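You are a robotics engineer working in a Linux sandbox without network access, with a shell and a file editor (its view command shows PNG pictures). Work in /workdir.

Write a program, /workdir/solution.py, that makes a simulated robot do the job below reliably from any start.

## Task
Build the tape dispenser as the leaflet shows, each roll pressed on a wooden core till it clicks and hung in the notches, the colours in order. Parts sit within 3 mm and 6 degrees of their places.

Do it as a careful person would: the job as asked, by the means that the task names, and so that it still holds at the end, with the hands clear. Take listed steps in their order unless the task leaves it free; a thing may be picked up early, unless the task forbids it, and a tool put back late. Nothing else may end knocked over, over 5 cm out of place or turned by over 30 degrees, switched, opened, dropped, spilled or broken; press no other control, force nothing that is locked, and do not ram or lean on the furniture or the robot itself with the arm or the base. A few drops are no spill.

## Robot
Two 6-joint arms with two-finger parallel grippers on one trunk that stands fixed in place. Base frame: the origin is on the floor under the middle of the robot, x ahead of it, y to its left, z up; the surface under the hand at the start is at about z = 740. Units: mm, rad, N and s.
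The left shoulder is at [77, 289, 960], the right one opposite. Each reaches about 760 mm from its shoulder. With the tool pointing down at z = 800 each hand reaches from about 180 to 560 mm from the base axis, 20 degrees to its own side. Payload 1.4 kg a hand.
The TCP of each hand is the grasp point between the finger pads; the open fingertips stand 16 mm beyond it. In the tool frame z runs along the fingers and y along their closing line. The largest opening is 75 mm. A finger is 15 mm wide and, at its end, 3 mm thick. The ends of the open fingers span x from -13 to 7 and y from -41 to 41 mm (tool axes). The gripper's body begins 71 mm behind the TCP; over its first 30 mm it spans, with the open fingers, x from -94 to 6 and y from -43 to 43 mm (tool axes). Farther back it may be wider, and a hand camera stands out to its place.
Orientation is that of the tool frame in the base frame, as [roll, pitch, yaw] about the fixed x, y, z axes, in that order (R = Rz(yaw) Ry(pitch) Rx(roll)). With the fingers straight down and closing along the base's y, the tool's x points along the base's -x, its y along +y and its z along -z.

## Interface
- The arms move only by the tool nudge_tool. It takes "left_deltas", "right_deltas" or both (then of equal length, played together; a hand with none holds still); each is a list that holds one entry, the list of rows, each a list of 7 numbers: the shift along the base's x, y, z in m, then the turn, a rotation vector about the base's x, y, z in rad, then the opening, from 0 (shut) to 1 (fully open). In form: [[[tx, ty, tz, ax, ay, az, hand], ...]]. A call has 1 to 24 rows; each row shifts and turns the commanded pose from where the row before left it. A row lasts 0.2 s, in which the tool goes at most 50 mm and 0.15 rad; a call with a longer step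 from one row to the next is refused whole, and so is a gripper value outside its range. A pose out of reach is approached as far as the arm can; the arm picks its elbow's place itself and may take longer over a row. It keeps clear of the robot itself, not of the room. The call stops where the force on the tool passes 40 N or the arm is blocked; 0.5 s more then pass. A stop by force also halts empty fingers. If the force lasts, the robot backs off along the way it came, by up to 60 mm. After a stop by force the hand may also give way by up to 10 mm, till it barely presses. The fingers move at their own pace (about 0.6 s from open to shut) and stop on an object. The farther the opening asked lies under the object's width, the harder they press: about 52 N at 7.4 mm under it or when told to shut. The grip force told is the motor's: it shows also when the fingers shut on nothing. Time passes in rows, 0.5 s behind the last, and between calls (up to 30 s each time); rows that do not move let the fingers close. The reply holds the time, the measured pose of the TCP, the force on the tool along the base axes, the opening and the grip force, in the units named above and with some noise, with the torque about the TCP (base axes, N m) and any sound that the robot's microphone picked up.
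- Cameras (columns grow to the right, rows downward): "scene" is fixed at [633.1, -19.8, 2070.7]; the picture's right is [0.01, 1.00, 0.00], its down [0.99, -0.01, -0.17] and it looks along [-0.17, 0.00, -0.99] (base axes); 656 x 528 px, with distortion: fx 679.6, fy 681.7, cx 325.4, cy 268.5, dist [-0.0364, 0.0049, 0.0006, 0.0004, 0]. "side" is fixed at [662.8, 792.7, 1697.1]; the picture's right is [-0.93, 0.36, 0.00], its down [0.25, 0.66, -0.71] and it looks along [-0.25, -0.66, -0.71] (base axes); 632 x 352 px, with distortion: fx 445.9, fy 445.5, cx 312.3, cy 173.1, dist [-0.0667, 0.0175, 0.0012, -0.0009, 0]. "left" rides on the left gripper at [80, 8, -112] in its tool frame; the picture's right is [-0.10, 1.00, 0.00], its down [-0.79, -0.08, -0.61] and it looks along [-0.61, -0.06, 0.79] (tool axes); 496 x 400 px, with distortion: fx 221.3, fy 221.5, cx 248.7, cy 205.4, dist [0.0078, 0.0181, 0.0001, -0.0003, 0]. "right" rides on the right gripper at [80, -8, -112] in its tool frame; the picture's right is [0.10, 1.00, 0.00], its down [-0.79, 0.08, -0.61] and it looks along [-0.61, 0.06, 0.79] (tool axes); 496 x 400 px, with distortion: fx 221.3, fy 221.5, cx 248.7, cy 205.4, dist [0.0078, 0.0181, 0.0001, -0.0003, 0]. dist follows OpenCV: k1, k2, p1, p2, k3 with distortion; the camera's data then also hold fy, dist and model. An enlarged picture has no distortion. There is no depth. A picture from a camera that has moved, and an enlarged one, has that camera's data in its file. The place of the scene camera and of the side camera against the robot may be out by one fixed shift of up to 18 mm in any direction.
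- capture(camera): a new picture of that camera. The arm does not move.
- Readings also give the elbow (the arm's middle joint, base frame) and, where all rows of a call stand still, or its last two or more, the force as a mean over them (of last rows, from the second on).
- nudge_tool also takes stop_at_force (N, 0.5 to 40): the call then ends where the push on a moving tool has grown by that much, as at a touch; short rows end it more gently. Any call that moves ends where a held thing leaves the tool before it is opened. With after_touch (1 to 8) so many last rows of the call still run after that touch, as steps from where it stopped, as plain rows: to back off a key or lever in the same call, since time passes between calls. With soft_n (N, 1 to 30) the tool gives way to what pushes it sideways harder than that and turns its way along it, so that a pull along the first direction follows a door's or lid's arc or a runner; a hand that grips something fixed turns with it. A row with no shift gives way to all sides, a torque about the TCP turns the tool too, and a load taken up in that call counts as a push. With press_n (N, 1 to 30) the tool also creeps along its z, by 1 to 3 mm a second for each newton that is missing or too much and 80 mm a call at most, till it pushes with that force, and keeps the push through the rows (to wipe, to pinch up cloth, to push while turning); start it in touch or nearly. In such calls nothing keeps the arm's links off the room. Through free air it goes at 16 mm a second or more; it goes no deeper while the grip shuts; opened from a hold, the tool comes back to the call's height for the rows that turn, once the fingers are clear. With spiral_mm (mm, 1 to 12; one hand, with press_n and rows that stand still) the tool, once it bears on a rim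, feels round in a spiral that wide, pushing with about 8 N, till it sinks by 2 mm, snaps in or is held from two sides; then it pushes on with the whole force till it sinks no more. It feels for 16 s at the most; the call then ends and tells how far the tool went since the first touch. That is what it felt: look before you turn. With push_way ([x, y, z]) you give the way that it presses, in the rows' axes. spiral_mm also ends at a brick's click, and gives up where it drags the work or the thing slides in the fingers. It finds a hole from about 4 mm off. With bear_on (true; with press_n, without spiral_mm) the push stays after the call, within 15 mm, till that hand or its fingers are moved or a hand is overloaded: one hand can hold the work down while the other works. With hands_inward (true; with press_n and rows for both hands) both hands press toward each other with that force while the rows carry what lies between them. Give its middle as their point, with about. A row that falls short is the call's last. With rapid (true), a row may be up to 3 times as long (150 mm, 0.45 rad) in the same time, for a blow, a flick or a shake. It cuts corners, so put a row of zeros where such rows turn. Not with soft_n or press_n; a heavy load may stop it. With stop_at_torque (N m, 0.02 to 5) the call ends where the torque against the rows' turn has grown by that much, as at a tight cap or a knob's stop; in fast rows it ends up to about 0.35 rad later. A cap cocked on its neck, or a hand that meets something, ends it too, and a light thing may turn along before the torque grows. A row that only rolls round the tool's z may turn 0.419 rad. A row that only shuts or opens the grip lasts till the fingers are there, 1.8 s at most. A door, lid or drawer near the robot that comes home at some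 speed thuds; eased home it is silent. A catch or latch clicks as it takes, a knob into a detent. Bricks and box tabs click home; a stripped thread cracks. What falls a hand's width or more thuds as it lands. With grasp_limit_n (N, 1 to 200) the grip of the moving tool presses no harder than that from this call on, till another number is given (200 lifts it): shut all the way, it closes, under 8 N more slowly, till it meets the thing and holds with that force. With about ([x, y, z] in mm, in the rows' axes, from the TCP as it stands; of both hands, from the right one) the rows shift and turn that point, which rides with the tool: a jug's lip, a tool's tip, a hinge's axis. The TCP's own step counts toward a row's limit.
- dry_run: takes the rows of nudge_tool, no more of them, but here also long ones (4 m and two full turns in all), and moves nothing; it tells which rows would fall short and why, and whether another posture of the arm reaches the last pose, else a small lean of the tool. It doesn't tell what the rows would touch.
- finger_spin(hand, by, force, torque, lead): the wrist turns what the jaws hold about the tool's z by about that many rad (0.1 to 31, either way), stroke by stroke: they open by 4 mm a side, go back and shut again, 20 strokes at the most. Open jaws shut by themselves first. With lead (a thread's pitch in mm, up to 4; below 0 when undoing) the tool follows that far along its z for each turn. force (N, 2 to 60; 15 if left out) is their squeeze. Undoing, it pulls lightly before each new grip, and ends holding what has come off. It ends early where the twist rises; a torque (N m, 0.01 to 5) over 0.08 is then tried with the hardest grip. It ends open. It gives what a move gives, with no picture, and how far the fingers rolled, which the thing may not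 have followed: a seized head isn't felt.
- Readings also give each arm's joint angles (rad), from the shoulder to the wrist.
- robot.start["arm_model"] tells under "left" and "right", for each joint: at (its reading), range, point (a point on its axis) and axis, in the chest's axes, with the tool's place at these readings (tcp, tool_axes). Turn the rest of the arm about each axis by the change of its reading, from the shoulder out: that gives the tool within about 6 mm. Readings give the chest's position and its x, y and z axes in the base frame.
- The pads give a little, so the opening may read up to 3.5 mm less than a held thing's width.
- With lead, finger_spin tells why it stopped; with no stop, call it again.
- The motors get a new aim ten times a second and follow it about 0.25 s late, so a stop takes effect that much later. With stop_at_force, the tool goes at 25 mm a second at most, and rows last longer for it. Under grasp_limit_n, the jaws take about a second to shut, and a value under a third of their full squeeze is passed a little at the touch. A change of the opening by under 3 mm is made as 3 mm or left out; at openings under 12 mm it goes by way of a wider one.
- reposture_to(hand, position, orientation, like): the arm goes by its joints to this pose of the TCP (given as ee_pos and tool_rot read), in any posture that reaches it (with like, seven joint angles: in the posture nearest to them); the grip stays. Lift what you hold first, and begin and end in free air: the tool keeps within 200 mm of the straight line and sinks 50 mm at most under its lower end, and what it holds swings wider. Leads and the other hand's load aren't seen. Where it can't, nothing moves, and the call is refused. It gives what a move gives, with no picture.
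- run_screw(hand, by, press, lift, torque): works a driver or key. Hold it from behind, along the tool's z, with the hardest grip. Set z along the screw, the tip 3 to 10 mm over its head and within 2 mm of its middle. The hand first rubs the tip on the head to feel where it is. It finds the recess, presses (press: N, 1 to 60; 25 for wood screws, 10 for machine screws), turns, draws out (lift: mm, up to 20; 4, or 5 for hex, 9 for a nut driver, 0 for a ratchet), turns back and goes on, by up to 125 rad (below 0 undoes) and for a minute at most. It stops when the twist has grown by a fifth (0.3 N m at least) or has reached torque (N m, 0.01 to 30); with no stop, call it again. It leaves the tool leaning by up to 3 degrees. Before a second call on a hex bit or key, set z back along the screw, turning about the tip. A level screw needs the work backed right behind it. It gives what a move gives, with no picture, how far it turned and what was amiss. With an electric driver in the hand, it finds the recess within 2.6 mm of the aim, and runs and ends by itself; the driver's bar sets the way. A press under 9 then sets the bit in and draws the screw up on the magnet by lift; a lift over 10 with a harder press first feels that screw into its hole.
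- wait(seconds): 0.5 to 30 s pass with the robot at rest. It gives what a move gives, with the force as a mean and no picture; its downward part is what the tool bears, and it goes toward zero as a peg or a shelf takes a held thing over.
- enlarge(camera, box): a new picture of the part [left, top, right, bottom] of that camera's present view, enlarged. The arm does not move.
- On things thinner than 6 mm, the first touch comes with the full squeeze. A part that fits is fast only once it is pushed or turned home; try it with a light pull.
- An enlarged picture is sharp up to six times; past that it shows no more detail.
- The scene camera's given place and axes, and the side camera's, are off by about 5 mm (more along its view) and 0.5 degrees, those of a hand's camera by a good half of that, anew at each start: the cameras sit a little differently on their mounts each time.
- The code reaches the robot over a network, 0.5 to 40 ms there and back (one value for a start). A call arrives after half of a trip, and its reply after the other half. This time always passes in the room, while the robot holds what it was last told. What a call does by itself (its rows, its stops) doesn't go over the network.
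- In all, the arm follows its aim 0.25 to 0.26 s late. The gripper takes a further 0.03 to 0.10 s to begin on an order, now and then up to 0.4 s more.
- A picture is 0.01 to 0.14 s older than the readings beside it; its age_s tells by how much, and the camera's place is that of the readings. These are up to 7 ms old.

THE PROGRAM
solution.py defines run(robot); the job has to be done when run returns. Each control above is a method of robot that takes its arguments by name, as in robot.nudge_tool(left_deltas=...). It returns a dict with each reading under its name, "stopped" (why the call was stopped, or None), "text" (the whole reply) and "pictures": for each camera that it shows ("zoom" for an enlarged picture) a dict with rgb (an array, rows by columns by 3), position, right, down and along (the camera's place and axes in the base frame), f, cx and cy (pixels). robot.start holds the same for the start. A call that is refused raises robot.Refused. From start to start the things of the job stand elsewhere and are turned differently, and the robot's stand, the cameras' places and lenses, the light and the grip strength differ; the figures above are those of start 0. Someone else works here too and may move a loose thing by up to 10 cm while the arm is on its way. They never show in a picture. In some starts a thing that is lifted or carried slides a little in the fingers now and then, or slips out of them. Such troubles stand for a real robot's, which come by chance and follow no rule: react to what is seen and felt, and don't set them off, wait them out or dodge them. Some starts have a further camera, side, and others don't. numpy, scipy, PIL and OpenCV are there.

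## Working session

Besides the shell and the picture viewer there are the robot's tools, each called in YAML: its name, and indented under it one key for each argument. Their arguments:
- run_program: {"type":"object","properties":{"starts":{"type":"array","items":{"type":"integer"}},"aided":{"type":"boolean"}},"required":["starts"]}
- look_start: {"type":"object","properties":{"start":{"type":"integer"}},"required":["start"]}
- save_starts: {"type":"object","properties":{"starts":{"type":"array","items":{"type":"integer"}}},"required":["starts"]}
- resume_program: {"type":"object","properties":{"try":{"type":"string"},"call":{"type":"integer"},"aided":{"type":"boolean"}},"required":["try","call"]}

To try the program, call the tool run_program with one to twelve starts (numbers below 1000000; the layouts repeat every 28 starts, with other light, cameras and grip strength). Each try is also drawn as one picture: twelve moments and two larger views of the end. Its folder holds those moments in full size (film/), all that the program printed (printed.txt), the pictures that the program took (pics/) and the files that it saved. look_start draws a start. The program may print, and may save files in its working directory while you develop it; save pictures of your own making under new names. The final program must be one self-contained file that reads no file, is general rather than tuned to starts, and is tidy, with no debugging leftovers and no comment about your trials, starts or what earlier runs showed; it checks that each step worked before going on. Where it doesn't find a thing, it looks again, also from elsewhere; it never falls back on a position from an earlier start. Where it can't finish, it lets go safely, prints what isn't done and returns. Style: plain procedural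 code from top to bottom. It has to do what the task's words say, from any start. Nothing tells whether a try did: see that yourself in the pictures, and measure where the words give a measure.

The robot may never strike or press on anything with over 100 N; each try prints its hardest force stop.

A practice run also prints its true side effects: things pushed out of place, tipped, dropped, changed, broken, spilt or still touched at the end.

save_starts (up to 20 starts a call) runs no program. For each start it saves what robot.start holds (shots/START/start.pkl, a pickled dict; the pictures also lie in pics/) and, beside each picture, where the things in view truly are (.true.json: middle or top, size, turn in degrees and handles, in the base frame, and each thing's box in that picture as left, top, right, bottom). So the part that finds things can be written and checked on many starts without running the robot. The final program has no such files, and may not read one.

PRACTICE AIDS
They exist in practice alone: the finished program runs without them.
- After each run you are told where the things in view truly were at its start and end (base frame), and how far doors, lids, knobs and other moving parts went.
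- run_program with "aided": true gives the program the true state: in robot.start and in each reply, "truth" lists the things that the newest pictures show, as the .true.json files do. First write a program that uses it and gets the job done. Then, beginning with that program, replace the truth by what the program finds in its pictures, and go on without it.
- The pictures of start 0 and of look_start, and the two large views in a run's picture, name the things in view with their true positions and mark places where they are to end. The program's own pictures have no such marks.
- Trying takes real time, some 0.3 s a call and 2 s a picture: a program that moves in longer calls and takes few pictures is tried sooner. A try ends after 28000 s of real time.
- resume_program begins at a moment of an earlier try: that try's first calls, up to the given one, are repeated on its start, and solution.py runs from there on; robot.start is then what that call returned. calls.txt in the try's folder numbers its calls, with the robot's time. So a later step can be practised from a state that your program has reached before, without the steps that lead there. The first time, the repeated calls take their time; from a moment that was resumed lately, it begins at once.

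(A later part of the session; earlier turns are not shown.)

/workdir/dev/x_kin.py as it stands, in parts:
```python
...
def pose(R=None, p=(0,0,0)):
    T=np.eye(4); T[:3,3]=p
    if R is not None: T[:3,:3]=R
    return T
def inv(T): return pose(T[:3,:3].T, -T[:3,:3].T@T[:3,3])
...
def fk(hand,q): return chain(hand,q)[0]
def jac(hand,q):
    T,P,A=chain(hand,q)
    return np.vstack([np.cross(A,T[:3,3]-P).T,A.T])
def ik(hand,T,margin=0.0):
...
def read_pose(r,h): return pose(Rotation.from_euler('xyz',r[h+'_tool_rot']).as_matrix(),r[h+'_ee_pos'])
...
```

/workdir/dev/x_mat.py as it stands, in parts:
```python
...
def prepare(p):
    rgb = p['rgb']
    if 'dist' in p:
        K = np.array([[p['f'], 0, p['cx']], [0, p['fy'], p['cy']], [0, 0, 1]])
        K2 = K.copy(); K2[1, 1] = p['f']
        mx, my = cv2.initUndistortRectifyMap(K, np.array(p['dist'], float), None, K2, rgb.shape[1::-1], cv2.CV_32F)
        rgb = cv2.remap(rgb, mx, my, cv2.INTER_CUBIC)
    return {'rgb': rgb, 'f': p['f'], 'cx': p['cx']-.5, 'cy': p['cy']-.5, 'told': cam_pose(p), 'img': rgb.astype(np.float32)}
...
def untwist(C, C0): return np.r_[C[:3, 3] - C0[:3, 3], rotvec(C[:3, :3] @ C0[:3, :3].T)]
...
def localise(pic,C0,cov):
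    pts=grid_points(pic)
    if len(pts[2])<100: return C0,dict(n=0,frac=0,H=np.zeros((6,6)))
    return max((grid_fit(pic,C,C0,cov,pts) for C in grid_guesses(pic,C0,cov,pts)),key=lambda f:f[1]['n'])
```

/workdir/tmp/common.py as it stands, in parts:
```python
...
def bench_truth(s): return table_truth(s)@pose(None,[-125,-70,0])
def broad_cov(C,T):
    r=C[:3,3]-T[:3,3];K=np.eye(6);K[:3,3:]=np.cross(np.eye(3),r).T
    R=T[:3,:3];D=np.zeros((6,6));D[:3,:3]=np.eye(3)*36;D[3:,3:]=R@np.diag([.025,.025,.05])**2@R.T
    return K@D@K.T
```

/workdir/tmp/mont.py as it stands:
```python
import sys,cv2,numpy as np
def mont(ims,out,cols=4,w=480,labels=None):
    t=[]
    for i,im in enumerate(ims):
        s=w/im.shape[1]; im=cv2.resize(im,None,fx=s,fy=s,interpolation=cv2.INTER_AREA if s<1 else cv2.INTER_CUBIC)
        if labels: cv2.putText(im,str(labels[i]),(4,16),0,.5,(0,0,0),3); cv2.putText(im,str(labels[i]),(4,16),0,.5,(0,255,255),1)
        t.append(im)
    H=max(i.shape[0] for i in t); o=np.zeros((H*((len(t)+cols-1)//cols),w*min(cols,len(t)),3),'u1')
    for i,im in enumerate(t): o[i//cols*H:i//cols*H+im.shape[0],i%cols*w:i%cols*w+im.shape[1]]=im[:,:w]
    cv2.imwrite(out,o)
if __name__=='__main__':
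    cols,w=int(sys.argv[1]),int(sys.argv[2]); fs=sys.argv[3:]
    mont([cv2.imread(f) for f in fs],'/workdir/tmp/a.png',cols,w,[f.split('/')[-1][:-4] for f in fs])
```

```bash
cd /workdir; cat dev/x_kin.py dev/x_rig.py dev/x_mat.py dev/e4.py tmp/common.py
```

```text
import numpy as np, cv2, pickle, time
from scipy.spatial.transform import Rotation
np.set_printoptions(precision=2,suppress=True,linewidth=200)
SIDE = {'left': 1.0, 'right': -1.0}
Q_LOW = np.array([-2.58, -1.53, 0.04, -1.535, 0.04, -2.059])
Q_HIGH = np.array([3.01, 2.05, 3.05, 1.535, 3.10, 2.059])
UPPER, FORE, FORE_BEND = 264.0, np.hypot(60.0, 245.0), np.arctan2(60.0, 245.0)
def rot(v): return Rotation.from_rotvec(v).as_matrix()
def rotvec(R): return Rotation.from_matrix(R).as_rotvec()
def pose(R=None, p=(0,0,0)):
    T=np.eye(4); T[:3,3]=p
    if R is not None: T[:3,:3]=R
    return T
def inv(T): return pose(T[:3,:3].T, -T[:3,:3].T@T[:3,3])
def rx(a): c,s=np.cos(a),np.sin(a); return np.array([[1,0,0],[0,c,-s],[0,s,c]])
def ry(a): c,s=np.cos(a),np.sin(a); return np.array([[c,0,s],[0,1,0],[-s,0,c]])
def rz(a): c,s=np.cos(a),np.sin(a); return np.array([[c,-s,0],[s,c,0],[0,0,1]])
def chain(hand,q):
    s=SIDE[hand]
    R=rz(-s*q[0]); p0=np.array([60,300*s,960.]); p1=p0+R@[20,0,0]
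    R1=R@ry(q[1]); p2=p1+R1@[0,0,264]
    R2=R1@ry(q[2]); p3=p2+R2@[-60,0,245]
    R3=R2@ry(q[3]); p4=p3+R3@[0,0,74]
    R4=R3@rx(-s*q[4]); R5=R4@ry(q[5])
    T=pose(R5@rx(s*np.pi/2), p4+R5@[44,-166.3*s,0])
    return T,np.array([p0,p1,p2,p3,p4,p4]),np.array([[0,0,-s],R[:,1],R[:,1],R[:,1],-s*R3[:,0],R4[:,1]])
def fk(hand,q): return chain(hand,q)[0]
def jac(hand,q):
    T,P,A=chain(hand,q)
    return np.vstack([np.cross(A,T[:3,3]-P).T,A.T])
def ik(hand,T,margin=0.0):
    s=SIDE[hand]; R=T[:3,:3]
    w=T[:3,3]-R@[44,0,166.3]-[60,300*s,960]
    az=np.arctan2(w[1],w[0]); L=rz(-az)@R; z=L[:,2]
    q4=np.arccos(np.clip(-s*z[1],-1,1)); phi=np.arctan2(z[0],z[2])%(2*np.pi)
    M=(ry(phi)@rx(-s*q4)).T@L@rx(-s*np.pi/2); q5=np.arctan2(M[0,2],M[0,0])
    h=np.hypot(w[0],w[1])-20-74*np.sin(phi); v=w[2]-74*np.cos(phi)
    c=(h*h+v*v-UPPER**2-FORE**2)/(2*UPPER*FORE)
    if abs(c)>1: return None
    b=np.arccos(c); q1=np.arctan2(h,v)-np.arctan2(FORE*np.sin(b),UPPER+FORE*np.cos(b)); q2=b+FORE_BEND
    q=np.array([-s*az,q1,q2,phi-q1-q2,q4,q5])
    return q if np.all(q>=Q_LOW+margin) and np.all(q<=Q_HIGH-margin) else None
def down(yaw,tilt=0.0,roll=0.0):
    return rz(yaw)@ry(-tilt)@np.diag([-1.,1,-1])@rz(roll)
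def read_pose(r,h): return pose(Rotation.from_euler('xyz',r[h+'_tool_rot']).as_matrix(),r[h+'_ee_pos'])
def read_q(r,h): return np.array(r[h+'_joint angles'])[[0,1,3,4,5,6]]
def cam_pose(p): 
    R=np.array([p['right'],p['down'],p['along']],float).T; u,_,v=np.linalg.svd(R)
    return pose(u@v,p['position'])
class Rig: pass
S=Rig()
def begin(robot):
    S.robot=robot; S.r=robot.start; S.log=[]
    S.cmd={h:read_pose(S.r,h) for h in SIDE}; S.g={h:1.0 for h in SIDE}
def send(h,poses,g=None,**kw):
    if g is not None: S.g[h]=g
    rows=[]
    for T in poses:
        rows.append([*((T[:3,3]-S.cmd[h][:3,3])/1000),*rotvec(T[:3,:3]@S.cmd[h][:3,:3].T),S.g[h]]); S.cmd[h]=T
    for i in range(0,len(rows),24):
        S.r=S.robot.nudge_tool(**{h+'_deltas':[[[float(x) for x in w] for w in rows[i:i+24]]]},**kw)
        S.log.append(('move',h,poses[min(i+23,len(poses)-1)],{k:v for k,v in S.r.items() if k not in('pictures',)}))
        if S.r['stopped']: print('STOP',S.r['stopped']); S.cmd[h]=read_pose(S.r,h); break
    return S.r
def line(A,B,step=40,turn=.13):
    w=rotvec(B[:3,:3]@A[:3,:3].T); n=int(max(1,np.ceil(np.linalg.norm(B[:3,3]-A[:3,3])/step),np.ceil(np.linalg.norm(w)/turn)))
    return [pose(rot(w*k/n)@A[:3,:3],A[:3,3]+(B[:3,3]-A[:3,3])*k/n) for k in range(1,n+1)]
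def go(h,T,g=None,step=40,**kw):
    if ik(h,T) is None: print('no ik',T[:3,3]); return None
    return send(h,line(S.cmd[h],T,step)+[T],g,**kw)
def snap(cam,box=None,tag=''):
    r=S.robot.capture(camera=cam) if box is None else S.robot.enlarge(camera=cam,box=[int(b) for b in box])
    p=list(r['pictures'].values())[0]
    S.log.append(('pic',cam,tag,p,{k:v for k,v in S.r.items() if k!='pictures'},dict(S.cmd)))
    return p
def end(): pickle.dump(S.log,open('log.pkl','wb'))
def truth_bench():
    r=[t for t in S.robot.start['truth'] if t['name']=='combed rail'][0]
    return pose(rz(np.radians(r['yaw'])),[*r['centre'][:2],740])@pose(None,[-125,-70,0])
def goj(h,T,g=None):
    a=ik(h,S.cmd[h]);b=ik(h,T)
    if b is None: return None
    if a is None: return go(h,T,g)
    n=1
    while True:
        P=[fk(h,a+(b-a)*k/n) for k in range(n+1)]
        if all(np.linalg.norm((B-A)[:3,3])<45 and np.linalg.norm(rotvec(B[:3,:3]@A[:3,:3].T))<.14 for A,B in zip(P,P[1:])): break
        n+=1
    return send(h,P[1:]+[T],g)
def bdown(B,p,yaw,tilt=0,roll=0):
    return B@pose(down(np.radians(yaw),np.radians(tilt),np.radians(roll)),p)
def project(pic, C, X):
    Y = (np.asarray(X, float) - C[:3, 3]) @ C[:3, :3]
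    d = np.maximum(Y[..., 2], 1e-3)
    return np.stack([pic['f'] * Y[..., 0] / d + pic['cx'], pic['f'] * Y[..., 1] / d + pic['cy']], -1)
def rays(pic, u):
    u=np.asarray(u,float)
    return np.stack([(u[..., 0] - pic['cx']) / pic['f'], (u[..., 1] - pic['cy']) / pic['f'], np.ones(u.shape[:-1])], -1)
def on_plane(pic,C,u,z=0):
    d=rays(pic,u)@C[:3,:3].T
    return C[:3,3]+d*((z-C[2,3])/d[...,2])[...,None]
def prepare(p):
    rgb = p['rgb']
    if 'dist' in p:
        K = np.array([[p['f'], 0, p['cx']], [0, p['fy'], p['cy']], [0, 0, 1]])
        K2 = K.copy(); K2[1, 1] = p['f']
        mx, my = cv2.initUndistortRectifyMap(K, np.array(p['dist'], float), None, K2, rgb.shape[1::-1], cv2.CV_32F)
        rgb = cv2.remap(rgb, mx, my, cv2.INTER_CUBIC)
    return {'rgb': rgb, 'f': p['f'], 'cx': p['cx']-.5, 'cy': p['cy']-.5, 'told': cam_pose(p), 'img': rgb.astype(np.float32)}
def sample(img, u):
    m = np.asarray(u, np.float32).reshape(-1, 2); n=len(m)
    m = np.concatenate([m, np.zeros((-n % 1024, 2), np.float32)]).reshape(-1, 1024, 2)
    out = cv2.remap(img, m, None, cv2.INTER_LINEAR, borderMode=cv2.BORDER_CONSTANT)
    return out.reshape((-1,) + img.shape[2:])[:n].reshape(np.shape(u)[:-1] + img.shape[2:])
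def mat_mask(pic):
    r, g, b = cv2.split(cv2.GaussianBlur(pic['img'], (0, 0), 1.2) + 4)
    return (g > 1.2 * r) & (b > 0.72 * g) & (b < 1.25 * g)
def grid_points(pic):
    sigma = 1.1 if pic['f'] < 900 else 1.6
    L = np.log(pic['img'].mean(2) + 12)
    x = np.arange(-7, 8); g = np.exp(-x * x / 2 / sigma ** 2); g /= g.sum()
    taps = [g, g * x / sigma ** 2, g * (x * x - sigma ** 2) / sigma ** 4]
    taps[2] -= g * taps[2].sum()
    d = lambda a, b: cv2.sepFilter2D(L, cv2.CV_32F, taps[a], taps[b])
    gx, gy, xx, xy, yy = d(1, 0), d(0, 1), d(2, 0), d(1, 1), d(0, 2)
    root = np.hypot(xx - yy, 2 * xy); lam = (xx + yy - root) / 2
    ang = 0.5 * np.arctan2(-2 * xy, yy - xx); nx, ny = np.cos(ang), np.sin(ang)
    t = -(gx * nx + gy * ny) / np.minimum(lam, -1e-6)
    ok = (lam < -0.004) & (np.abs(t) < 0.55) & (np.abs(lam + root) < -0.45 * lam)
    v, u = np.nonzero(ok)
    n = np.stack([nx[ok], ny[ok]], 1); p = np.stack([u, v], 1) + t[ok][:, None] * n
    m = mat_mask(pic).astype(np.float32)
    keep = (sample(m, p + 3 * sigma * n) > 0.9) & (sample(m, p - 3 * sigma * n) > 0.9)
    rgb=sample(pic['img'],p); keep&=rgb[:,1]>1.05*rgb[:,0]
    return p[keep], n[keep], -lam[ok][keep]

def twist(C, x): return pose(rot(x[3:]) @ C[:3, :3], C[:3, 3] + x[:3])
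def untwist(C, C0): return np.r_[C[:3, 3] - C0[:3, 3], rotvec(C[:3, :3] @ C0[:3, :3].T)]
def grid_guesses(pic, C, cov, pts, count=4000):
    p, n, w = pts
    pick = np.nonzero(w > 0.45 * np.percentile(w, 97))[0]
    pick = pick[::len(pick) // 250 + 1]
    r = rays(pic, p[pick]); t = rays(pic, (p + np.c_[-n[:, 1], n[:, 0]])[pick])
    N = np.cross(r, t) @ C[:3, :3].T; N /= np.linalg.norm(N, axis=1)[:, None]
    k = np.argmax(np.abs(N[:, :2]), 1)
    x = np.random.default_rng(0).multivariate_normal(np.zeros(6), cov, count)
    d = (Rotation.from_rotvec(x[:, 3:]).as_matrix() @ (C[:3, :3] @ r.T)).astype(np.float32)
    reach = (C[2, 3] + x[:, 2:3]).astype(np.float32) / np.maximum(-d[:, 2], 0.05)
    score = 0
    for j in (0, 1):
        a = (d[:, j] * reach)[:, k == j] * np.float32(2 * np.pi / 50)
        c, s = np.cos(a).sum(1), np.sin(a).sum(1)
        score = score + np.hypot(c, s) / len(pick)
        x[:, j] += (-np.arctan2(s, c) * 25 / np.pi - C[j, 3] - x[:, j] + 25) % 50 - 25
    far = np.einsum('ij,jk,ik->i', x, np.linalg.inv(cov), x)
    return [twist(C, x[i]) for i in np.argsort(0.004 * far - score)[:4]]
def grid_fit(pic, C, C0, cov, pts):
    p, n, w = pts; P=np.linalg.inv(cov)
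    top=np.percentile(w, 97); strong = w > 0.45*top
    three = rays(pic, np.stack([p, p + np.c_[-n[:, 1], n[:, 0]], p + n])); i = np.arange(len(w))
    for pitch, s in ((50, 5), (50, 3), (50, 2), (50, 1.2), (50,.8), (10, 0.6), (10, 0.4),(10,.4)):
        d = three @ C[:3, :3].T; V, T, U = d * (C[2, 3] / np.maximum(-d[..., 2:], 0.05))
        k = np.argmin(np.abs((T - V)[:, :2]), 1)
        straight = np.abs((T - V)[i, k]) < 0.3 * np.abs((T - V)[i, 1 - k])
        e = (V[i, k] + C[k, 3] + pitch / 2) % pitch - pitch / 2
        G = np.eye(3)[k] - np.outer(V[i, k] / V[:, 2], [0, 0, 1])
        mm = np.abs((U - V)[i, k]) + 1e-6
        J = np.c_[G, np.cross(V, G)]
        W = straight * (strong | (pitch == 10)) * (mm<3)* np.minimum(2*w / top, 1)**2 / (1 + (e / np.maximum(s,.5*mm)) ** 2) ** 2 / mm ** 2 * (0.2 if s<1.5 else .05/s)
        H = J.T * W @ J
        C = twist(C, -np.linalg.solve(H + P, J.T @ (W * e) + P @ untwist(C, C0)))
    major = np.abs((V[i, k] + C[k, 3] + 25) % 50 - 25) < np.maximum(mm,.4)
    return C, dict(H=H, n=(major & straight & strong).sum(), frac=(major & straight & strong).sum()/max((straight&strong).sum(),1))
def localise(pic,C0,cov):
    pts=grid_points(pic)
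    if len(pts[2])<100: return C0,dict(n=0,frac=0,H=np.zeros((6,6)))
    return max((grid_fit(pic,C,C0,cov,pts) for C in grid_guesses(pic,C0,cov,pts)),key=lambda f:f[1]['n'])
def run(robot):
    begin(robot); B=truth_bench()
    goj('right',pose(down(-.3),[260,-300,1050]))
    h='left'
    for p,tilt in(((300,130,75),45),((200,20,80),10)):
        T=bdown(B,p,90,tilt); goj(h,T); q0=ik(h,T)
        seq=list(range(0,36,3))+list(range(36,-36,-3))+list(range(-36,37,3))
        for k in seq:
            send(h,[fk(h,q0+k*1e-3*np.array([.6,1,1,.7,.7,.7]))]); snap(h,tag=k)
        for k in(0,0,0,-36,0,0,36,0,0):
            send(h,[fk(h,q0+k*1e-3*np.array([.6,1,1,.7,.7,.7]))]*2); snap(h,tag=k)
    end()
import sys; sys.path.insert(0,'/workdir/tmp')
exec(open('/workdir/dev/x_kin.py').read())
from mont import mont
import json,glob
def load_start(s): return pickle.load(open(f'/workdir/shots/{s}/start.pkl','rb'))
def things(s):
    th={}
    for f in glob.glob(f'/workdir/shots/{s%28}/pics/*.true.json'):
        for t in json.load(open(f))['things']: th[(t['name'],tuple(t['centre']))]=t
    return list(th.values())
def table_truth(s):
    r=[t for t in things(s) if t['name']=='combed rail'][0]
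    return pose(rz(np.radians(r['yaw'])),[*r['centre'][:2],740])
def proj(p,C,X):
    Y=(np.asarray(X,float)-C[:3,3])@C[:3,:3]; x=Y[...,0]/Y[...,2]; y=Y[...,1]/Y[...,2]
    if 'dist' in p:
        k1,k2,p1,p2,_=p['dist']; r=x*x+y*y; g=1+k1*r+k2*r*r
        x,y=x*g+2*p1*x*y+p2*(r+2*x*x),y*g+p1*(r+2*y*y)+2*p2*x*y
    return np.stack([p['f']*x+p['cx'],p.get('fy',p['f'])*y+p['cy']],-1)
def ortho(p,C,x0,x1,y0,y1,res=1,z=0):
    xs=np.arange(x0,x1,res);ys=np.arange(y1,y0,-res);X,Y=np.meshgrid(xs,ys)
    u=proj(p,C,np.stack([X,Y,0*X+z],-1)).astype('f4')
    return cv2.remap(p['rgb'],u[...,0],u[...,1],cv2.INTER_CUBIC)
def load_png(f):
    p=json.load(open(f[:-4]+'.json')); p['rgb']=cv2.imread(f)[...,::-1].copy(); return p
def rect(pic,C,O,U,V,ur,vr,res=.15,tick=5):
    us=np.arange(*ur,res);vs=np.arange(vr[1],vr[0],-res);A,B=np.meshgrid(us,vs)
    X=np.array(O,float)+A[...,None]*np.array(U,float)+B[...,None]*np.array(V,float)
    u=proj(pic,C,X).astype('f4'); o=cv2.remap(pic['rgb'],u[...,0],u[...,1],cv2.INTER_CUBIC)[...,::-1].copy()
    for a in np.arange(np.ceil(ur[0]/tick)*tick,ur[1],tick):
        for b in np.arange(np.ceil(vr[0]/tick)*tick,vr[1],tick):
            cv2.circle(o,(int(round((a-ur[0])/res)),int(round((vr[1]-b)/res))),1,(255,0,255),-1)
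        if a%(2*tick)==0: cv2.putText(o,'%d'%a,(int((a-ur[0])/res)-10,o.shape[0]-3),0,.4,(255,0,255),1)
    for b in np.arange(np.ceil(vr[0]/tick)*tick,vr[1],tick):
        if b%(2*tick)==0: cv2.putText(o,'%d'%b,(0,int((vr[1]-b)/res)+4),0,.4,(255,0,255),1)
    return o
def bench_truth(s): return table_truth(s)@pose(None,[-125,-70,0])
def broad_cov(C,T):
    r=C[:3,3]-T[:3,3];K=np.eye(6);K[:3,3:]=np.cross(np.eye(3),r).T
    R=T[:3,:3];D=np.zeros((6,6));D[:3,:3]=np.eye(3)*36;D[3:,3:]=R@np.diag([.025,.025,.05])**2@R.T
    return K@D@K.T
```

View /workdir/start0/pics/000_scene.png

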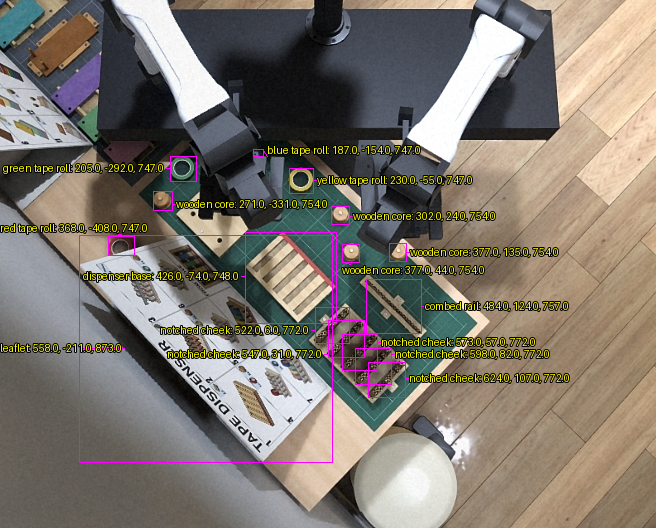

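```bash
cd /workdir; cat tmp/cal.py tmp/fit.py tmp/mont.py; cat dev/e3.py; cat shots/0/pics/*scene*.true.json | head -c 5000
```

```text
exec(open('tmp/common.py').read());exec(open('dev/x_mat.py').read())
for run,s in(('007_start3',3),('007_start24',24)):
  L=pickle.load(open(f'runs/{run}/log.pkl','rb'));B=bench_truth(s);out=[];prev=None;t=time.time()
  for j,e in enumerate(L):
    if e[0]!='pic':
        if e[3]['stopped']: print(run,j,e[3]['stopped'],read_q(e[3],e[1]),e[3][e[1]+'_ee_pos'],e[3][e[1]+'_contact_force'],e[2][:3,3])
        continue
    h=e[1];pic=prepare(e[3]);C0=inv(B)@pic['told'];T=inv(B)@read_pose(e[4],h)
    C,i=localise(pic,C0,broad_cov(C0,T))
    out.append(dict(h=h,tag=e[2],C=C,C0=C0,T=T,i=i,r=e[4],cmd=e[5][h],told=pic['told'],j=j))
  print(time.time()-t,' '.join('%d/%.2f'%(o['i']['n'],o['i']['frac']) for o in out))
  pickle.dump(out,open(f'tmp/cal{s}.pkl','wb'))
exec(open('tmp/common.py').read());exec(open('dev/x_mat.py').read())
from scipy.optimize import least_squares
def grav(h,q):
    T,P,A=chain(h,q)
    cs=[(P[1]+P[2])/2,(P[2]+P[3])/2,P[4],(T@[-44,0,-110,1])[:3]];ms=[1.47,.98,.8,.7];first=[1,2,3,5]
    tau=np.zeros(6)
    for c,m,f in zip(cs,ms,first):
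        for j in range(f+1): tau[j]+=A[j]@np.cross((c-P[j])/1000,[0,0,-9.81*m])
    return tau
for s in(3,24):
  O=pickle.load(open(f'tmp/cal{s}.pkl','rb'));B=bench_truth(s)
  for h in SIDE:
    o=[a for a in O if a['h']==h and a['i']['frac']>.75 and a['i']['n']>500]
    X=inv(read_pose(load_start(s),h))@cam_pose(load_start(s)['pictures'][h])
    Xs=[inv(a['T'])@a['C0'] for a in o];X=pose(Rotation.from_matrix([x[:3,:3] for x in Xs]).mean().as_matrix(),np.mean([x[:3,3] for x in Xs],0))
    Q=[ik(h,a['told']@inv(X),-.2) for a in o];G=[grav(h,q) for q in Q];E=[ik(h,a['cmd'],-.2)-q for a,q in zip(o,Q)]
    def res(x,use):
        r=[]
        for a,q,g,e in zip(o,Q,G,E):
            T=twist(np.eye(4),x[6:12])@inv(B)@fk(h,q+x[:6]+x[18:24]*g+x[24:30]*np.tanh(g/.05)+x[30:36]*np.tanh(e/.002)+x[36:42]*np.sin(q)+x[42:48]*np.cos(q))
            Tt=a['C']@inv(X@twist(np.eye(4),x[12:18]));r.append(untwist(Tt,T)*[1,1,1,200,200,200])
        return np.array(r)
    sd=np.r_[[.04]*6,2,2,2,.005,.005,.001,3,3,3,.006,.006,.006,[.01]*6,[.01]*6,[.01]*6,[.01]*12]
    y0=[]
    for name,use in(('off',range(18)),('+grav',range(24)),('+dir',range(36))):
        use=list(use)
        def full(y): x=np.zeros(48);x[use]=y*sd[use];return x
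        f=least_squares(lambda y:np.r_[res(full(y),use).ravel()*2,y],np.r_[y0,np.zeros(len(use)-len(y0))],loss='cauchy',f_scale=3,max_nfev=30)
        y0=f.x;x=full(f.x);r=res(x,use)
        print(s,h,name,len(o),'rms',np.sqrt(np.median(r**2,0))*1.48,'out',(abs(r).max(1)>2.5).sum())
    print([(a['j'],rr.round(0).tolist()) for a,rr in zip(o,r) if abs(rr).max()>2.5]) if name=='+dir' else 0
    print('  off',np.degrees(x[:6]),'base',x[6:9],np.degrees(x[9:12]),'cam',x[12:15],np.degrees(x[15:18]));print('  g',np.degrees(x[18:24]),'sg',np.degrees(x[24:30]),'dir',np.degrees(x[30:36]))

import sys,cv2,numpy as np
def mont(ims,out,cols=4,w=480,labels=None):
    t=[]
    for i,im in enumerate(ims):
        s=w/im.shape[1]; im=cv2.resize(im,None,fx=s,fy=s,interpolation=cv2.INTER_AREA if s<1 else cv2.INTER_CUBIC)
        if labels: cv2.putText(im,str(labels[i]),(4,16),0,.5,(0,0,0),3); cv2.putText(im,str(labels[i]),(4,16),0,.5,(0,255,255),1)
        t.append(im)
    H=max(i.shape[0] for i in t); o=np.zeros((H*((len(t)+cols-1)//cols),w*min(cols,len(t)),3),'u1')
    for i,im in enumerate(t): o[i//cols*H:i//cols*H+im.shape[0],i%cols*w:i%cols*w+im.shape[1]]=im[:,:w]
    cv2.imwrite(out,o)
if __name__=='__main__':
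    cols,w=int(sys.argv[1]),int(sys.argv[2]); fs=sys.argv[3:]
    mont([cv2.imread(f) for f in fs],'/workdir/tmp/a.png',cols,w,[f.split('/')[-1][:-4] for f in fs])
def zoom_at(cam,pic,P,half):
    C=cam_pose(pic);Y=(np.asarray(P)-C[:3,3])@C[:3,:3];u=pic['f']*Y[0]/Y[2]+pic['cx'];v=pic['f']*Y[1]/Y[2]+pic['cy'];r=half*pic['f']/Y[2]
    H,W=pic['rgb'].shape[:2]
    return [max(0,u-r*1.25),max(0,v-r),min(W,u+r*1.25),min(H,v+r)]
def run(robot):
    begin(robot); B=truth_bench(); sc=robot.start['pictures']['scene']
    def view(h,p,yaw,tilt,target,half,tag,roll=0):
        T=bdown(B,p,yaw,tilt,roll)
        if goj(h,T) is None: print('no',tag); return
        pic=snap(h,tag=tag); snap(h,zoom_at(h,pic,(B@[*target,1])[:3],half),tag+'z')
    goj('right',pose(down(-.3),[260,-300,1050]))
    h='left'
    view(h,(125,170,100),90,35,(110,180,30),70,'rackA')
    view(h,(60,120,80),90,35,(60,170,20),45,'rackB')
    view(h,(125,110,70),90,20,(125,70,14),70,'railA')
    view(h,(190,70,70),20,0,(150,70,14),60,'railB')
    view(h,(100,150,90),120,30,(110,170,20),70,'rackC')
    # gripper profiles
    eye=np.array(sc['position'])
    for k,(p,ax,g) in enumerate([((400,230,1000),1,1),((400,230,1000),1,0),((400,230,1000),0,1),((400,230,1000),0,0.13)]):
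        d=eye-p; d/=np.linalg.norm(d); best=None
        for sg in(1,-1):
            for a in np.radians(np.arange(0,360,10)):
                u=np.cross(d,[0,0,1]);u/=np.linalg.norm(u);v=np.cross(d,u);z=np.cos(a)*u+np.sin(a)*v
                R=np.c_[np.cross(sg*d,z),sg*d,z] if ax else np.c_[sg*d,np.cross(z,sg*d),z]
                T=pose(R,np.array(p)+z*60);q=ik(h,T,.1)
                if q is not None and (best is None or z[2]<best[0]): best=(z[2],T)
        goj(h,best[1],g); goj(h,best[1],g); robot.wait(seconds=1); snap(h,tag='gripc')
        snap('scene',zoom_at('scene',sc,(best[1]@[-30,0,-90,1])[:3],150),'grip'); snap('scene',zoom_at('scene',sc,(best[1]@[-10,0,-30,1])[:3],60),'gripz')
    goj(h,pose(down(.5),[230,450,1000]),1)
    h='right'
    T=[t for t in robot.start['truth']]
    loc=lambda n:[(inv(B)@[*t['centre'],1])[:3] for t in T if n in t['name']]
    b=loc('base')[0]
    for k,(yaw,tilt,d) in enumerate([(90,0,(0,30,70)),(160,0,(-20,0,70)),(90,30,(0,40,70)),(170,30,(-40,0,70))]): view(h,b+d,yaw,tilt,b,75,'base%d'%k)
    view(h,(495,190,80),90,0,(495,180,12),75,'jigA'); view(h,(495,170,70),120,30,(495,180,12),75,'jigB')
    for k,c in enumerate(loc('core')):
        if k<4: view(h,c+[0,10,55],100,35,c,25,'core%d'%k)
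    c=loc('yellow')[0]; view(h,c+[-20,0,60],160,30,c,30,'rollA'); view(h,c+[-20,0,60],160,-5,c,30,'rollB')
    end()
{"time_s": 0.0, "things": [{"name": "dispenser base", "centre": [426.0, -74.0, 748.0], "size": [150.0, 101.0, 16.0], "yaw": -136.0, "tilt": 0, "foot_top_z": [740.0, 756.0], "box": [245, 232, 336, 323]}, {"name": "notched cheek", "centre": [624.0, 107.0, 772.0], "size": [10.0, 84.0, 53.0], "yaw": -135.0, "tilt": 0, "foot_top_z": [746.0, 799.0], "box": [368, 362, 405, 397]}, {"name": "notched cheek", "centre": [598.0, 82.0, 772.0], "size": [10.0, 84.0, 53.0], "yaw": -135.0, "tilt": 0, "foot_top_z": [746.0, 799.0], "box": [355, 348, 391, 384]}, {"name": "notched cheek", "centre": [573.0, 57.0, 772.0], "size": [10.0, 84.0, 53.0], "yaw": -135.0, "tilt": 0, "foot_top_z": [746.0, 799.0], "box": [342, 334, 377, 370]}, {"name": "notched cheek", "centre": [547.0, 31.0, 772.0], "size": [10.0, 84.0, 53.0], "yaw": -135.0, "tilt": 0, "foot_top_z": [746.0, 799.0], "box": [328, 320, 364, 357]}, {"name": "notched cheek", "centre": [522.0, 6.0, 772.0], "size": [10.0, 84.0, 53.0], "yaw": -135.0, "tilt": 0, "foot_top_z": [746.0, 799.0], "box": [315, 307, 349, 343]}, {"name": "combed rail", "centre": [484.0, 124.0, 757.0], "size": [142.0, 3.0, 22.0], "yaw": -135.0, "tilt": 0, "foot_top_z": [746.0, 768.0], "box": [366, 279, 421, 333]}, {"name": "wooden core", "centre": [302.0, 24.0, 754.0], "size": [35.0, 35.0, 28.0], "yaw": 118.0, "tilt": 0, "foot_top_z": [740.0, 768.0], "box": [331, 206, 349, 224]}, {"name": "wooden core", "centre": [271.0, -331.0, 754.0], "size": [35.0, 35.0, 28.0], "yaw": -2.0, "tilt": 0, "foot_top_z": [740.0, 768.0], "box": [153, 191, 172, 210]}, {"name": "wooden core", "centre": [377.0, 44.0, 754.0], "size": [35.0, 35.0, 28.0], "yaw": 98.0, "tilt": 0, "foot_top_z":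 [740.0, 768.0], "box": [342, 244, 359, 262]}, {"name": "wooden core", "centre": [377.0, 135.0, 754.0], "size": [35.0, 35.0, 28.0], "yaw": 51.0, "tilt": 0, "foot_top_z": [740.0, 768.0], "box": [389, 243, 406, 261]}, {"name": "red tape roll", "centre": [368.0, -408.0, 747.0], "size": [48.0, 48.0, 15.0], "yaw": 143.0, "tilt": 0, "foot_top_z": [740.0, 755.0], "box": [108, 236, 134, 255]}, {"name": "yellow tape roll", "centre": [230.0, -55.0, 747.0], "size": [48.0, 48.0, 15.0], "yaw": 105.0, "tilt": 0, "foot_top_z": [740.0, 755.0], "box": [289, 168, 313, 193]}, {"name": "green tape roll", "centre": [205.0, -292.0, 747.0], "size": [48.0, 48.0, 15.0], "yaw": -139.0, "tilt": 0, "foot_top_z": [740.0, 755.0], "box": [170, 156, 196, 181]}, {"name": "blue tape roll", "centre": [187.0, -154.0, 747.0], "size": [48.0, 48.0, 15.0], "yaw": -127.0, "tilt": 0, "foot_top_z": [740.0, 755.0], "box": [253, 149, 263, 156]}, {"name": "leaflet", "centre": [558.0, -211.0, 873.0], "size": [420.0, 193.0, 265.0], "yaw": -136.0, "tilt": 0, "foot_top_z": [740.0, 1005.0], "box": [79, 235, 332, 462]}]}
```

```bash
cd /workdir; cat > tmp/fr.py <<'E'
exec(open('tmp/common.py').read());exec(open('dev/x_mat.py').read())
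L=pickle.load(open('runs/009_start25/log.pkl','rb'));B=bench_truth(25);h='left';out=[];D=None
for e in L:
    if e[0]!='pic': continue
    pic=prepare(e[3]);C0=inv(B)@pic['told'];T=inv(B)@read_pose(e[4],h)
    if e[2]==0 and (not out or np.linalg.norm(out[-1]['T'][:3,3]-T[:3,3])>60): C,i=localise(pic,C0,broad_cov(C0,T))
    else:
        G=C0@inv(out[-1]['C0'])@out[-1]['C']; C,i=localise(pic,G,np.diag([2,2,2,.005,.005,.005])**2)
    out.append(dict(k=e[2],C=C,C0=C0,T=T,i=i,r=e[4],cmd=e[5][h],told=pic['told']))
pickle.dump(out,open('tmp/fr.pkl','wb'))
E
python tmp/fr.py; cat > tmp/t.py <<'E'
exec(open('tmp/common.py').read());exec(open('dev/x_mat.py').read())
O=pickle.load(open('tmp/fr.pkl','rb'));B=bench_truth(25);h='left'
Xs=[inv(a['T'])@a['C0'] for a in O];X=pose(Rotation.from_matrix([x[:3,:3] for x in Xs]).mean().as_matrix(),np.mean([x[:3,3] for x in Xs],0))
np.set_printoptions(precision=1,suppress=True,linewidth=200,formatter={'float':lambda x:'%5.1f'%x})
n=len(O)//2
for part in(O[:n],O[n:]):
    q0=ik(h,part[0]['cmd']);r0=None
    for j,a in enumerate(part):
        q=ik(h,a['told']@inv(X),-.2);qc=ik(h,a['cmd'])
        if r0 is None: r0=q; D=(a['C']@inv(X)); D0=inv(B)@fk(h,q)
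        Tt=a['C']@inv(X); Tp=inv(B)@fk(h,q)@inv(D0)@D
        d=untwist(B@Tt,B@Tp); dq=np.linalg.solve(jac(h,q),d)
        if j%2==0 or j>60: print('%3d'%a['k'],'read-q0',(q-q0)*1e3,'true-read',dq*1e3,'mm',d[:3],'%.2f'%a['i']['frac'])
    print()
E
python tmp/t.py
```

```text
  0 read-q0 [ -1.7 -10.2  -3.0  -0.1   4.2  -7.1] true-read [  0.0  -0.0   0.0  -0.0   0.0   0.0] mm [  0.0   0.0   0.0] 0.79
  6 read-q0 [  0.2  -6.5   0.0  -0.7   4.1  -4.7] true-read [ -1.5   1.3  -2.8   1.4  -0.3   0.8] mm [  0.8   0.3   0.1] 0.82
 12 read-q0 [  2.9  -0.5   7.6   3.5   5.8   3.2] true-read [ -1.6   2.1  -3.9   2.2  -1.6   0.7] mm [  0.8   0.1  -0.0] 0.81
 18 read-q0 [  7.0   5.6  17.2   8.4   7.5  10.2] true-read [ -2.3   2.7  -9.2   6.6  -3.4   1.4] mm [  1.5  -0.5   0.9] 0.81
 24 read-q0 [ 10.0  11.3  19.0  10.6  10.4  15.9] true-read [ -1.7  -3.2   5.0  -1.0  -6.3  -7.9] mm [ -0.7   0.8   0.1] 0.65
 30 read-q0 [ 11.0  16.7  23.4  16.9   9.0  14.7] true-read [ -1.7   6.8 -15.4  15.1  -1.1   1.6] mm [  1.4  -0.3  -0.3] 0.87
 36 read-q0 [ 16.7  24.8  29.0  21.8  15.7  23.1] true-read [ -2.3   7.5 -13.2  11.7  -2.9   0.7] mm [  1.3  -0.2  -0.9] 0.89
 30 read-q0 [ 16.6  24.8  28.9  20.7  15.6  21.8] true-read [ -1.6   7.5 -12.8  11.7  -2.4   1.9] mm [  0.9  -0.3  -1.0] 0.88
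 24 read-q0 [ 13.9  24.7  29.4  17.6  14.8  22.0] true-read [  1.0   7.6 -13.7  13.7  -1.9   1.6] mm [  0.0  -1.2  -1.1] 0.86
 18 read-q0 [ 11.9  24.5  23.8  21.8  11.4  16.4] true-read [  3.0   8.2 -13.6  13.3  -0.9   1.3] mm [ -0.5  -1.8  -1.3] 0.89
 12 read-q0 [ 12.1  24.0  15.8  16.7  13.0  16.5] true-read [  2.9   8.8 -16.1  16.8  -1.5   1.4] mm [ -0.5  -1.9  -1.3] 0.89
  6 read-q0 [  6.8  22.7  14.0  11.4  10.9   9.0] true-read [  4.4   9.2 -16.1  16.8   1.3   2.1] mm [ -0.8  -2.2  -1.5] 0.89
  0 read-q0 [  2.7  17.5   9.4   5.7   7.1   5.4] true-read [  2.9  -6.5  13.0   1.5  -0.5  -0.4] mm [ -4.1   1.2  -1.2] 0.49
 -6 read-q0 [ -2.4  12.1   2.6  -0.2  -0.6  -1.0] true-read [  4.5   4.8  -7.9   9.1   0.9   1.6] mm [ -1.3  -1.9  -1.0] 0.82
-12 read-q0 [ -2.8   6.5  -9.8  -2.3  -0.2  -7.4] true-read [  4.1   4.3  -6.0   6.9   0.6   1.6] mm [ -1.3  -1.7  -1.1] 0.81
-18 read-q0 [ -7.7   0.5 -10.9 -14.7  -4.0  -8.7] true-read [  5.1   3.6  -4.8   5.0   1.7   0.9] mm [ -1.5  -2.0  -0.9] 0.78
-24 read-q0 [-10.8  -7.0 -17.0 -16.1  -6.6 -15.0] true-read [  5.6   1.4  -1.6   2.1   0.8   0.6] mm [ -1.9  -2.3  -0.5] 0.73
-30 read-q0 [-13.8 -11.8 -22.5 -18.2 -15.8 -18.3] true-read [  4.0  -0.5   2.7  -1.9   2.5   3.2] mm [ -1.6  -1.2  -0.4] 0.69
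-36 read-q0 [-18.1 -17.7 -28.0 -21.5 -20.6 -20.7] true-read [  2.3 -30.5  54.7 -20.5   1.6   2.1] mm [ -8.7   5.4  -0.6] 0.50
-30 read-q0 [-16.9 -17.4 -28.4 -23.0 -20.3 -19.8] true-read [  0.1 -38.0  67.2 -26.0   0.4   1.0] mm [ -9.7   7.4  -0.3] 0.48
-24 read-q0 [-13.3 -17.3 -24.9 -19.6 -18.5 -20.5] true-read [ -1.9 -31.7  55.6 -24.6  -0.1   0.6] mm [ -6.9   6.6   0.3] 0.52
-18 read-q0 [-13.1 -18.7 -19.3 -16.4 -18.6 -16.0] true-read [ -0.9 -15.4  29.9 -16.4   0.7   1.5] mm [ -3.4   3.3  -0.2] 0.51
-12 read-q0 [-10.9 -16.3 -16.0 -10.3 -14.7 -16.2] true-read [ -0.6  -2.4   5.7  -6.7   1.3   2.2] mm [  0.1   0.5   0.2] 0.71
 -6 read-q0 [ -6.1 -15.7  -5.7 -11.2  -8.1  -8.5] true-read [ -1.0  -1.4   2.7  -3.9  -1.9  -0.1] mm [  0.2   0.2   0.4] 0.75
  0 read-q0 [ -5.6 -14.8  -2.2  -3.0  -9.5  -7.2] true-read [ -1.1   0.4  -0.1  -2.0  -1.5   0.8] mm [  0.5   0.0   0.1] 0.79
  6 read-q0 [ -0.3  -8.2   1.9   1.1  -2.7  -3.0] true-read [ -1.6   1.0  -0.7  -0.2  -2.5   0.3] mm [  0.4   0.3  -0.2] 0.82
 12 read-q0 [  3.3  -0.2   5.9   6.0   2.0   2.5] true-read [ -1.4   1.3  -3.1   2.7  -2.3   0.4] mm [  0.5   0.1   0.0] 0.81
 18 read-q0 [  6.4   6.7  14.2  10.8   5.6   8.0] true-read [ -1.9   4.1  -8.3   7.9  -3.0   0.4] mm [  0.8  -0.0  -0.3] 0.83
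 24 read-q0 [ 10.9  12.7  16.6  12.9  12.3  15.8] true-read [ -1.0  -1.2   2.6   0.5  -5.1  -6.8] mm [ -0.7   0.5  -0.3] 0.68
 30 read-q0 [ 12.8  18.4  22.8  16.1  13.6  15.7] true-read [ -2.1   8.0 -15.7  15.0  -2.1   0.5] mm [  1.4  -0.2  -0.7] 0.89
 36 read-q0 [ 15.9  24.3  26.3  20.2  16.6  19.5] true-read [ -1.8   7.3 -13.9  13.0  -2.0   1.1] mm [  1.2  -0.3  -0.7] 0.91
  0 read-q0 [  0.2  22.8   9.2   8.0  -0.1   7.5] true-read [  3.3   2.6  -0.9   1.1  -1.6   0.4] mm [ -1.6  -1.4  -1.1] 0.87
  0 read-q0 [  0.1  22.7   9.0   8.0   0.2   7.5] true-read [  3.2  -0.2   5.4  -5.5  -3.0  -0.9] mm [ -2.0  -1.2  -1.0] 0.85
  0 read-q0 [ -0.1  22.5   8.9   7.9   0.0   7.4] true-read [  3.4  -1.1   7.3  -6.8  -3.9  -2.8] mm [ -2.3  -1.1  -0.9] 0.81
-36 read-q0 [-20.4 -13.2 -34.7 -19.1 -20.2 -19.6] true-read [  1.4 -28.9  52.8 -20.4  -4.6  -2.6] mm [ -8.6   4.8  -0.7] 0.50
  0 read-q0 [ -4.3 -11.8  -7.1 -11.0  -4.7  -8.4] true-read [ -2.1  -0.8   1.1  -2.2  -3.1   0.1] mm [  0.5   0.4   0.4] 0.78
  0 read-q0 [ -4.3 -11.9  -6.9 -10.7  -5.2  -8.2] true-read [ -1.9  -0.2   0.6  -2.1  -2.4   0.1] mm [  0.6   0.4   0.2] 0.78
 36 read-q0 [ 17.4  28.6  27.9  15.5  18.0  18.1] true-read [ -1.8   5.9 -10.4   8.2  -3.4   1.0] mm [  1.0  -0.4  -0.6] 0.88
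  0 read-q0 [  3.1  24.1  10.0   3.6   6.4   6.1] true-read [  3.4   2.1   1.2  -2.6  -2.7  -0.2] mm [ -1.6  -1.6  -1.1] 0.86
  0 read-q0 [  3.4  20.9   8.6   3.8   6.8   6.2] true-read [  4.7  -5.7  13.8  -6.4  -3.1  -8.1] mm [ -3.8  -0.4  -0.8] 0.55

  0 read-q0 [  1.5 -13.7  13.7  -9.8  -6.4  10.9] true-read [ -0.0  -0.0   0.0  -0.0  -0.0   0.0] mm [  0.0   0.0   0.0] 0.99
  6 read-q0 [  4.4  -5.8  12.6  -2.5   1.5   8.0] true-read [ -2.9  -0.6   1.2  -1.0  -0.6   0.4] mm [  0.5   1.1  -0.0] 0.99
 12 read-q0 [  6.4  -3.4  13.8   0.3   6.2   9.6] true-read [ -4.5  -0.6   1.0  -1.6  -0.6  -1.3] mm [  1.0   1.7   0.0] 1.00
 18 read-q0 [  6.6   3.9  20.5   4.8   5.6   8.5] true-read [ -3.8  -2.5   3.8  -4.1   1.4  -0.4] mm [  1.0   1.7   0.1] 0.99
 24 read-q0 [ 12.7   9.0  28.7   5.1  15.7  16.4] true-read [ -3.5  -2.2   4.7  -5.0   0.3  -0.5] mm [  0.7   1.4  -0.2] 0.99
 30 read-q0 [ 13.8  15.9  29.5  14.5  16.0  16.7] true-read [ -4.4  -1.8   4.8  -4.9  -0.1  -0.7] mm [  0.7   1.8  -0.4] 0.99
 36 read-q0 [ 17.8  21.6  43.9  15.1  19.1  18.2] true-read [ -5.1  -0.6   4.6  -5.8  -1.0  -1.3] mm [  0.9   1.9  -0.8] 0.99
 30 read-q0 [ 15.3  22.6  33.9  23.6  17.4  16.4] true-read [ -2.6  -1.5   5.7  -7.0   0.4   0.2] mm [  0.5   1.1  -0.8] 0.99
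 24 read-q0 [ 14.5  23.1  29.2  20.7  18.1  16.6] true-read [ -1.8  -1.6   5.2  -5.5  -0.2   0.2] mm [  0.2   0.7  -0.6] 1.00
 18 read-q0 [ 12.6  21.7  27.5  11.0  16.4  16.7] true-read [  0.1  -0.2   4.3  -5.0   1.2   0.0] mm [ -0.1   0.2  -0.9] 1.00
 12 read-q0 [  9.9  21.7  15.2  13.5  10.9   9.6] true-read [  1.3   0.4   3.8  -4.0   1.7   0.1] mm [ -0.4  -0.1  -1.0] 0.99
  6 read-q0 [  6.2  20.6   9.2  -1.3   7.5   9.1] true-read [  1.2   0.6   3.0  -2.6   2.4   0.1] mm [ -0.5   0.1  -0.9] 0.99
  0 read-q0 [  4.4  17.1   5.0   3.2   7.3   6.4] true-read [ -1.9   1.8   2.8  -2.4   1.2   1.4] mm [ -0.1   1.2  -1.4] 0.99
 -6 read-q0 [ -1.9  12.4  -3.9  -4.1   3.3   1.5] true-read [  1.8   0.2   1.6  -0.9   2.6   0.2] mm [ -0.5  -0.2  -0.5] 1.00
-12 read-q0 [ -4.2   3.2  -2.4 -12.8   0.7  -4.0] true-read [  2.5   1.5  -0.8   0.1   2.6   0.3] mm [ -0.3  -0.7  -0.5] 1.00
-18 read-q0 [ -6.8   1.4 -12.0 -10.0  -4.6  -8.8] true-read [  1.9   1.1   0.3   0.2   3.0   0.2] mm [ -0.4  -0.2  -0.5] 1.00
-24 read-q0 [ -9.8  -3.3 -23.2 -11.0  -8.5 -13.6] true-read [  1.2   1.8  -0.7   1.0   3.0  -1.0] mm [ -0.2   0.1  -0.6] 1.00
-30 read-q0 [-13.9  -9.7 -31.1 -15.6 -15.9 -17.6] true-read [  1.4   3.1  -3.7   3.5   2.3  -1.3] mm [ -0.2  -0.2  -0.5] 0.99
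-36 read-q0 [-18.0 -13.6 -33.4 -19.4 -18.8 -18.0] true-read [  1.7   2.3  -2.7   3.2   1.6  -1.3] mm [ -0.4  -0.3  -0.4] 0.98
-30 read-q0 [-16.0 -18.2 -30.0 -28.9 -18.1 -17.4] true-read [ -0.3   3.6  -5.8   5.0   1.0  -1.8] mm [  0.3   0.3  -0.2] 0.97
-24 read-q0 [-15.0 -17.2 -21.8 -26.3 -19.3 -18.2] true-read [ -1.5   2.2  -4.4   4.1   1.9  -1.3] mm [  0.5   0.9   0.1] 0.99
-18 read-q0 [-13.3 -18.0 -20.3 -16.9 -17.3 -17.6] true-read [ -3.0   2.6  -4.4   3.1   0.8  -1.5] mm [  1.0   1.3  -0.1] 1.00
-12 read-q0 [-10.8 -17.1 -15.1 -10.6 -16.3 -12.7] true-read [ -4.0   1.1  -2.0   1.4   0.4  -1.7] mm [  1.0   1.7   0.0] 1.00
 -6 read-q0 [ -8.1 -17.7  -2.9 -11.0 -11.3 -12.7] true-read [ -3.7   1.4  -1.7   0.5  -0.1  -1.4] mm [  1.0   1.5  -0.2] 1.00
  0 read-q0 [ -3.7  -9.0  -1.1   1.8  -5.7  -2.3] true-read [ -2.9   0.2   1.0  -0.8   0.9  -1.3] mm [  0.5   1.4  -0.3] 1.00
  6 read-q0 [  1.3  -4.3   4.2   5.0   0.7  -1.7] true-read [ -4.2   0.0   0.6  -1.3  -0.4  -1.3] mm [  0.9   1.6  -0.2] 0.99
 12 read-q0 [  5.4   1.8   9.6   7.6   5.5   3.0] true-read [ -4.6  -0.9   2.3  -2.4  -0.7  -1.3] mm [  0.9   1.8  -0.2] 0.99
 18 read-q0 [  8.1   6.1  17.4   9.0   8.4   9.3] true-read [ -4.8  -0.4   1.6  -2.5  -0.7  -1.6] mm [  1.1   1.8  -0.2] 1.00
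 24 read-q0 [ 11.1  14.0  19.8  13.2  11.6   8.7] true-read [ -4.4   0.0   2.4  -3.7   0.0  -0.8] mm [  1.0   1.7  -0.6] 0.99
 30 read-q0 [ 14.6  19.9  24.2  15.6  16.1  16.2] true-read [ -4.1  -1.5   3.9  -4.8   0.4  -0.4] mm [  0.9   1.6  -0.3] 0.99
 36 read-q0 [ 18.1  27.8  26.5  23.6  20.5  16.4] true-read [ -4.7  -1.9   5.3  -5.9  -1.2  -0.7] mm [  0.8   1.7  -0.5] 0.99
  0 read-q0 [  4.5  21.9  16.9   1.1   7.3   6.3] true-read [  1.2  -0.5   5.7  -5.8   1.5   0.0] mm [ -0.5  -0.1  -1.2] 1.00
  0 read-q0 [  4.3  21.9  16.4   1.2   7.4   6.3] true-read [  1.4   0.1   4.7  -4.8   1.8   0.1] mm [ -0.5  -0.1  -1.1] 1.00
  0 read-q0 [  4.4  21.5  15.9   1.3   7.5   6.5] true-read [  1.3   0.3   4.9  -4.7   1.7  -0.2] mm [ -0.6  -0.0  -1.3] 1.00
-36 read-q0 [-18.8 -20.4 -30.1 -22.8 -13.8 -22.2] true-read [  1.6   1.1  -0.8   1.7   2.2  -0.9] mm [ -0.4  -0.2  -0.3] 0.98
  0 read-q0 [ -5.2 -16.4  -2.8  -7.5  -3.1  -6.6] true-read [ -4.3   1.3  -2.4   1.6   0.1  -1.7] mm [  1.1   1.7   0.0] 1.00
  0 read-q0 [ -5.1 -16.4  -2.3  -7.7  -3.2  -6.6] true-read [ -4.5   0.7  -1.3   0.3  -0.2  -1.9] mm [  1.1   1.8  -0.0] 1.00
 36 read-q0 [ 17.6  22.8  40.8  13.3  15.9  15.8] true-read [ -4.7  -0.3   1.6  -3.0  -0.8  -1.0] mm [  1.1   1.6  -0.3] 1.00
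  0 read-q0 [  4.2  22.8  -3.6  11.1   5.7   4.9] true-read [  1.2  -0.5   5.3  -4.7   1.1   0.2] mm [ -0.6  -0.1  -1.0] 1.00
  0 read-q0 [  4.0  22.9  -4.1  11.1   5.5   5.0] true-read [  1.5  -0.2   4.4  -3.7   1.6   0.3] mm [ -0.6  -0.1  -0.9] 0.99
```

```bash
cd /workdir
cat > tmp/t.py <<'E'
exec(open('tmp/common.py').read());exec(open('dev/x_mat.py').read())
V=pickle.load(open('tmp/V.pkl','rb'));print(V.keys())
ks=['rackAz','rackBz','rackCz','railAz','railBz','base0z','base2z','base3z','jigAz']
mont([V[k][0]['rgb'][...,::-1].copy() for k in ks if k in V],'tmp/a.png',3,496,[k for k in ks if k in V])
E
python tmp/t.py
```

```text
dict_keys(['rackA', 'rackAz', 'rackB', 'rackBz', 'railA', 'railAz', 'railB', 'railBz', 'rackC', 'rackCz', 'gripc', 'base0', 'base0z', 'base2', 'base2z', 'base3', 'base3z', 'jigA', 'jigAz', 'jigB', 'jigBz', 'core1', 'core1z', 'core2', 'core2z', 'core3', 'core3z', 'rollA', 'rollAz', 'rollB', 'rollBz'])
```

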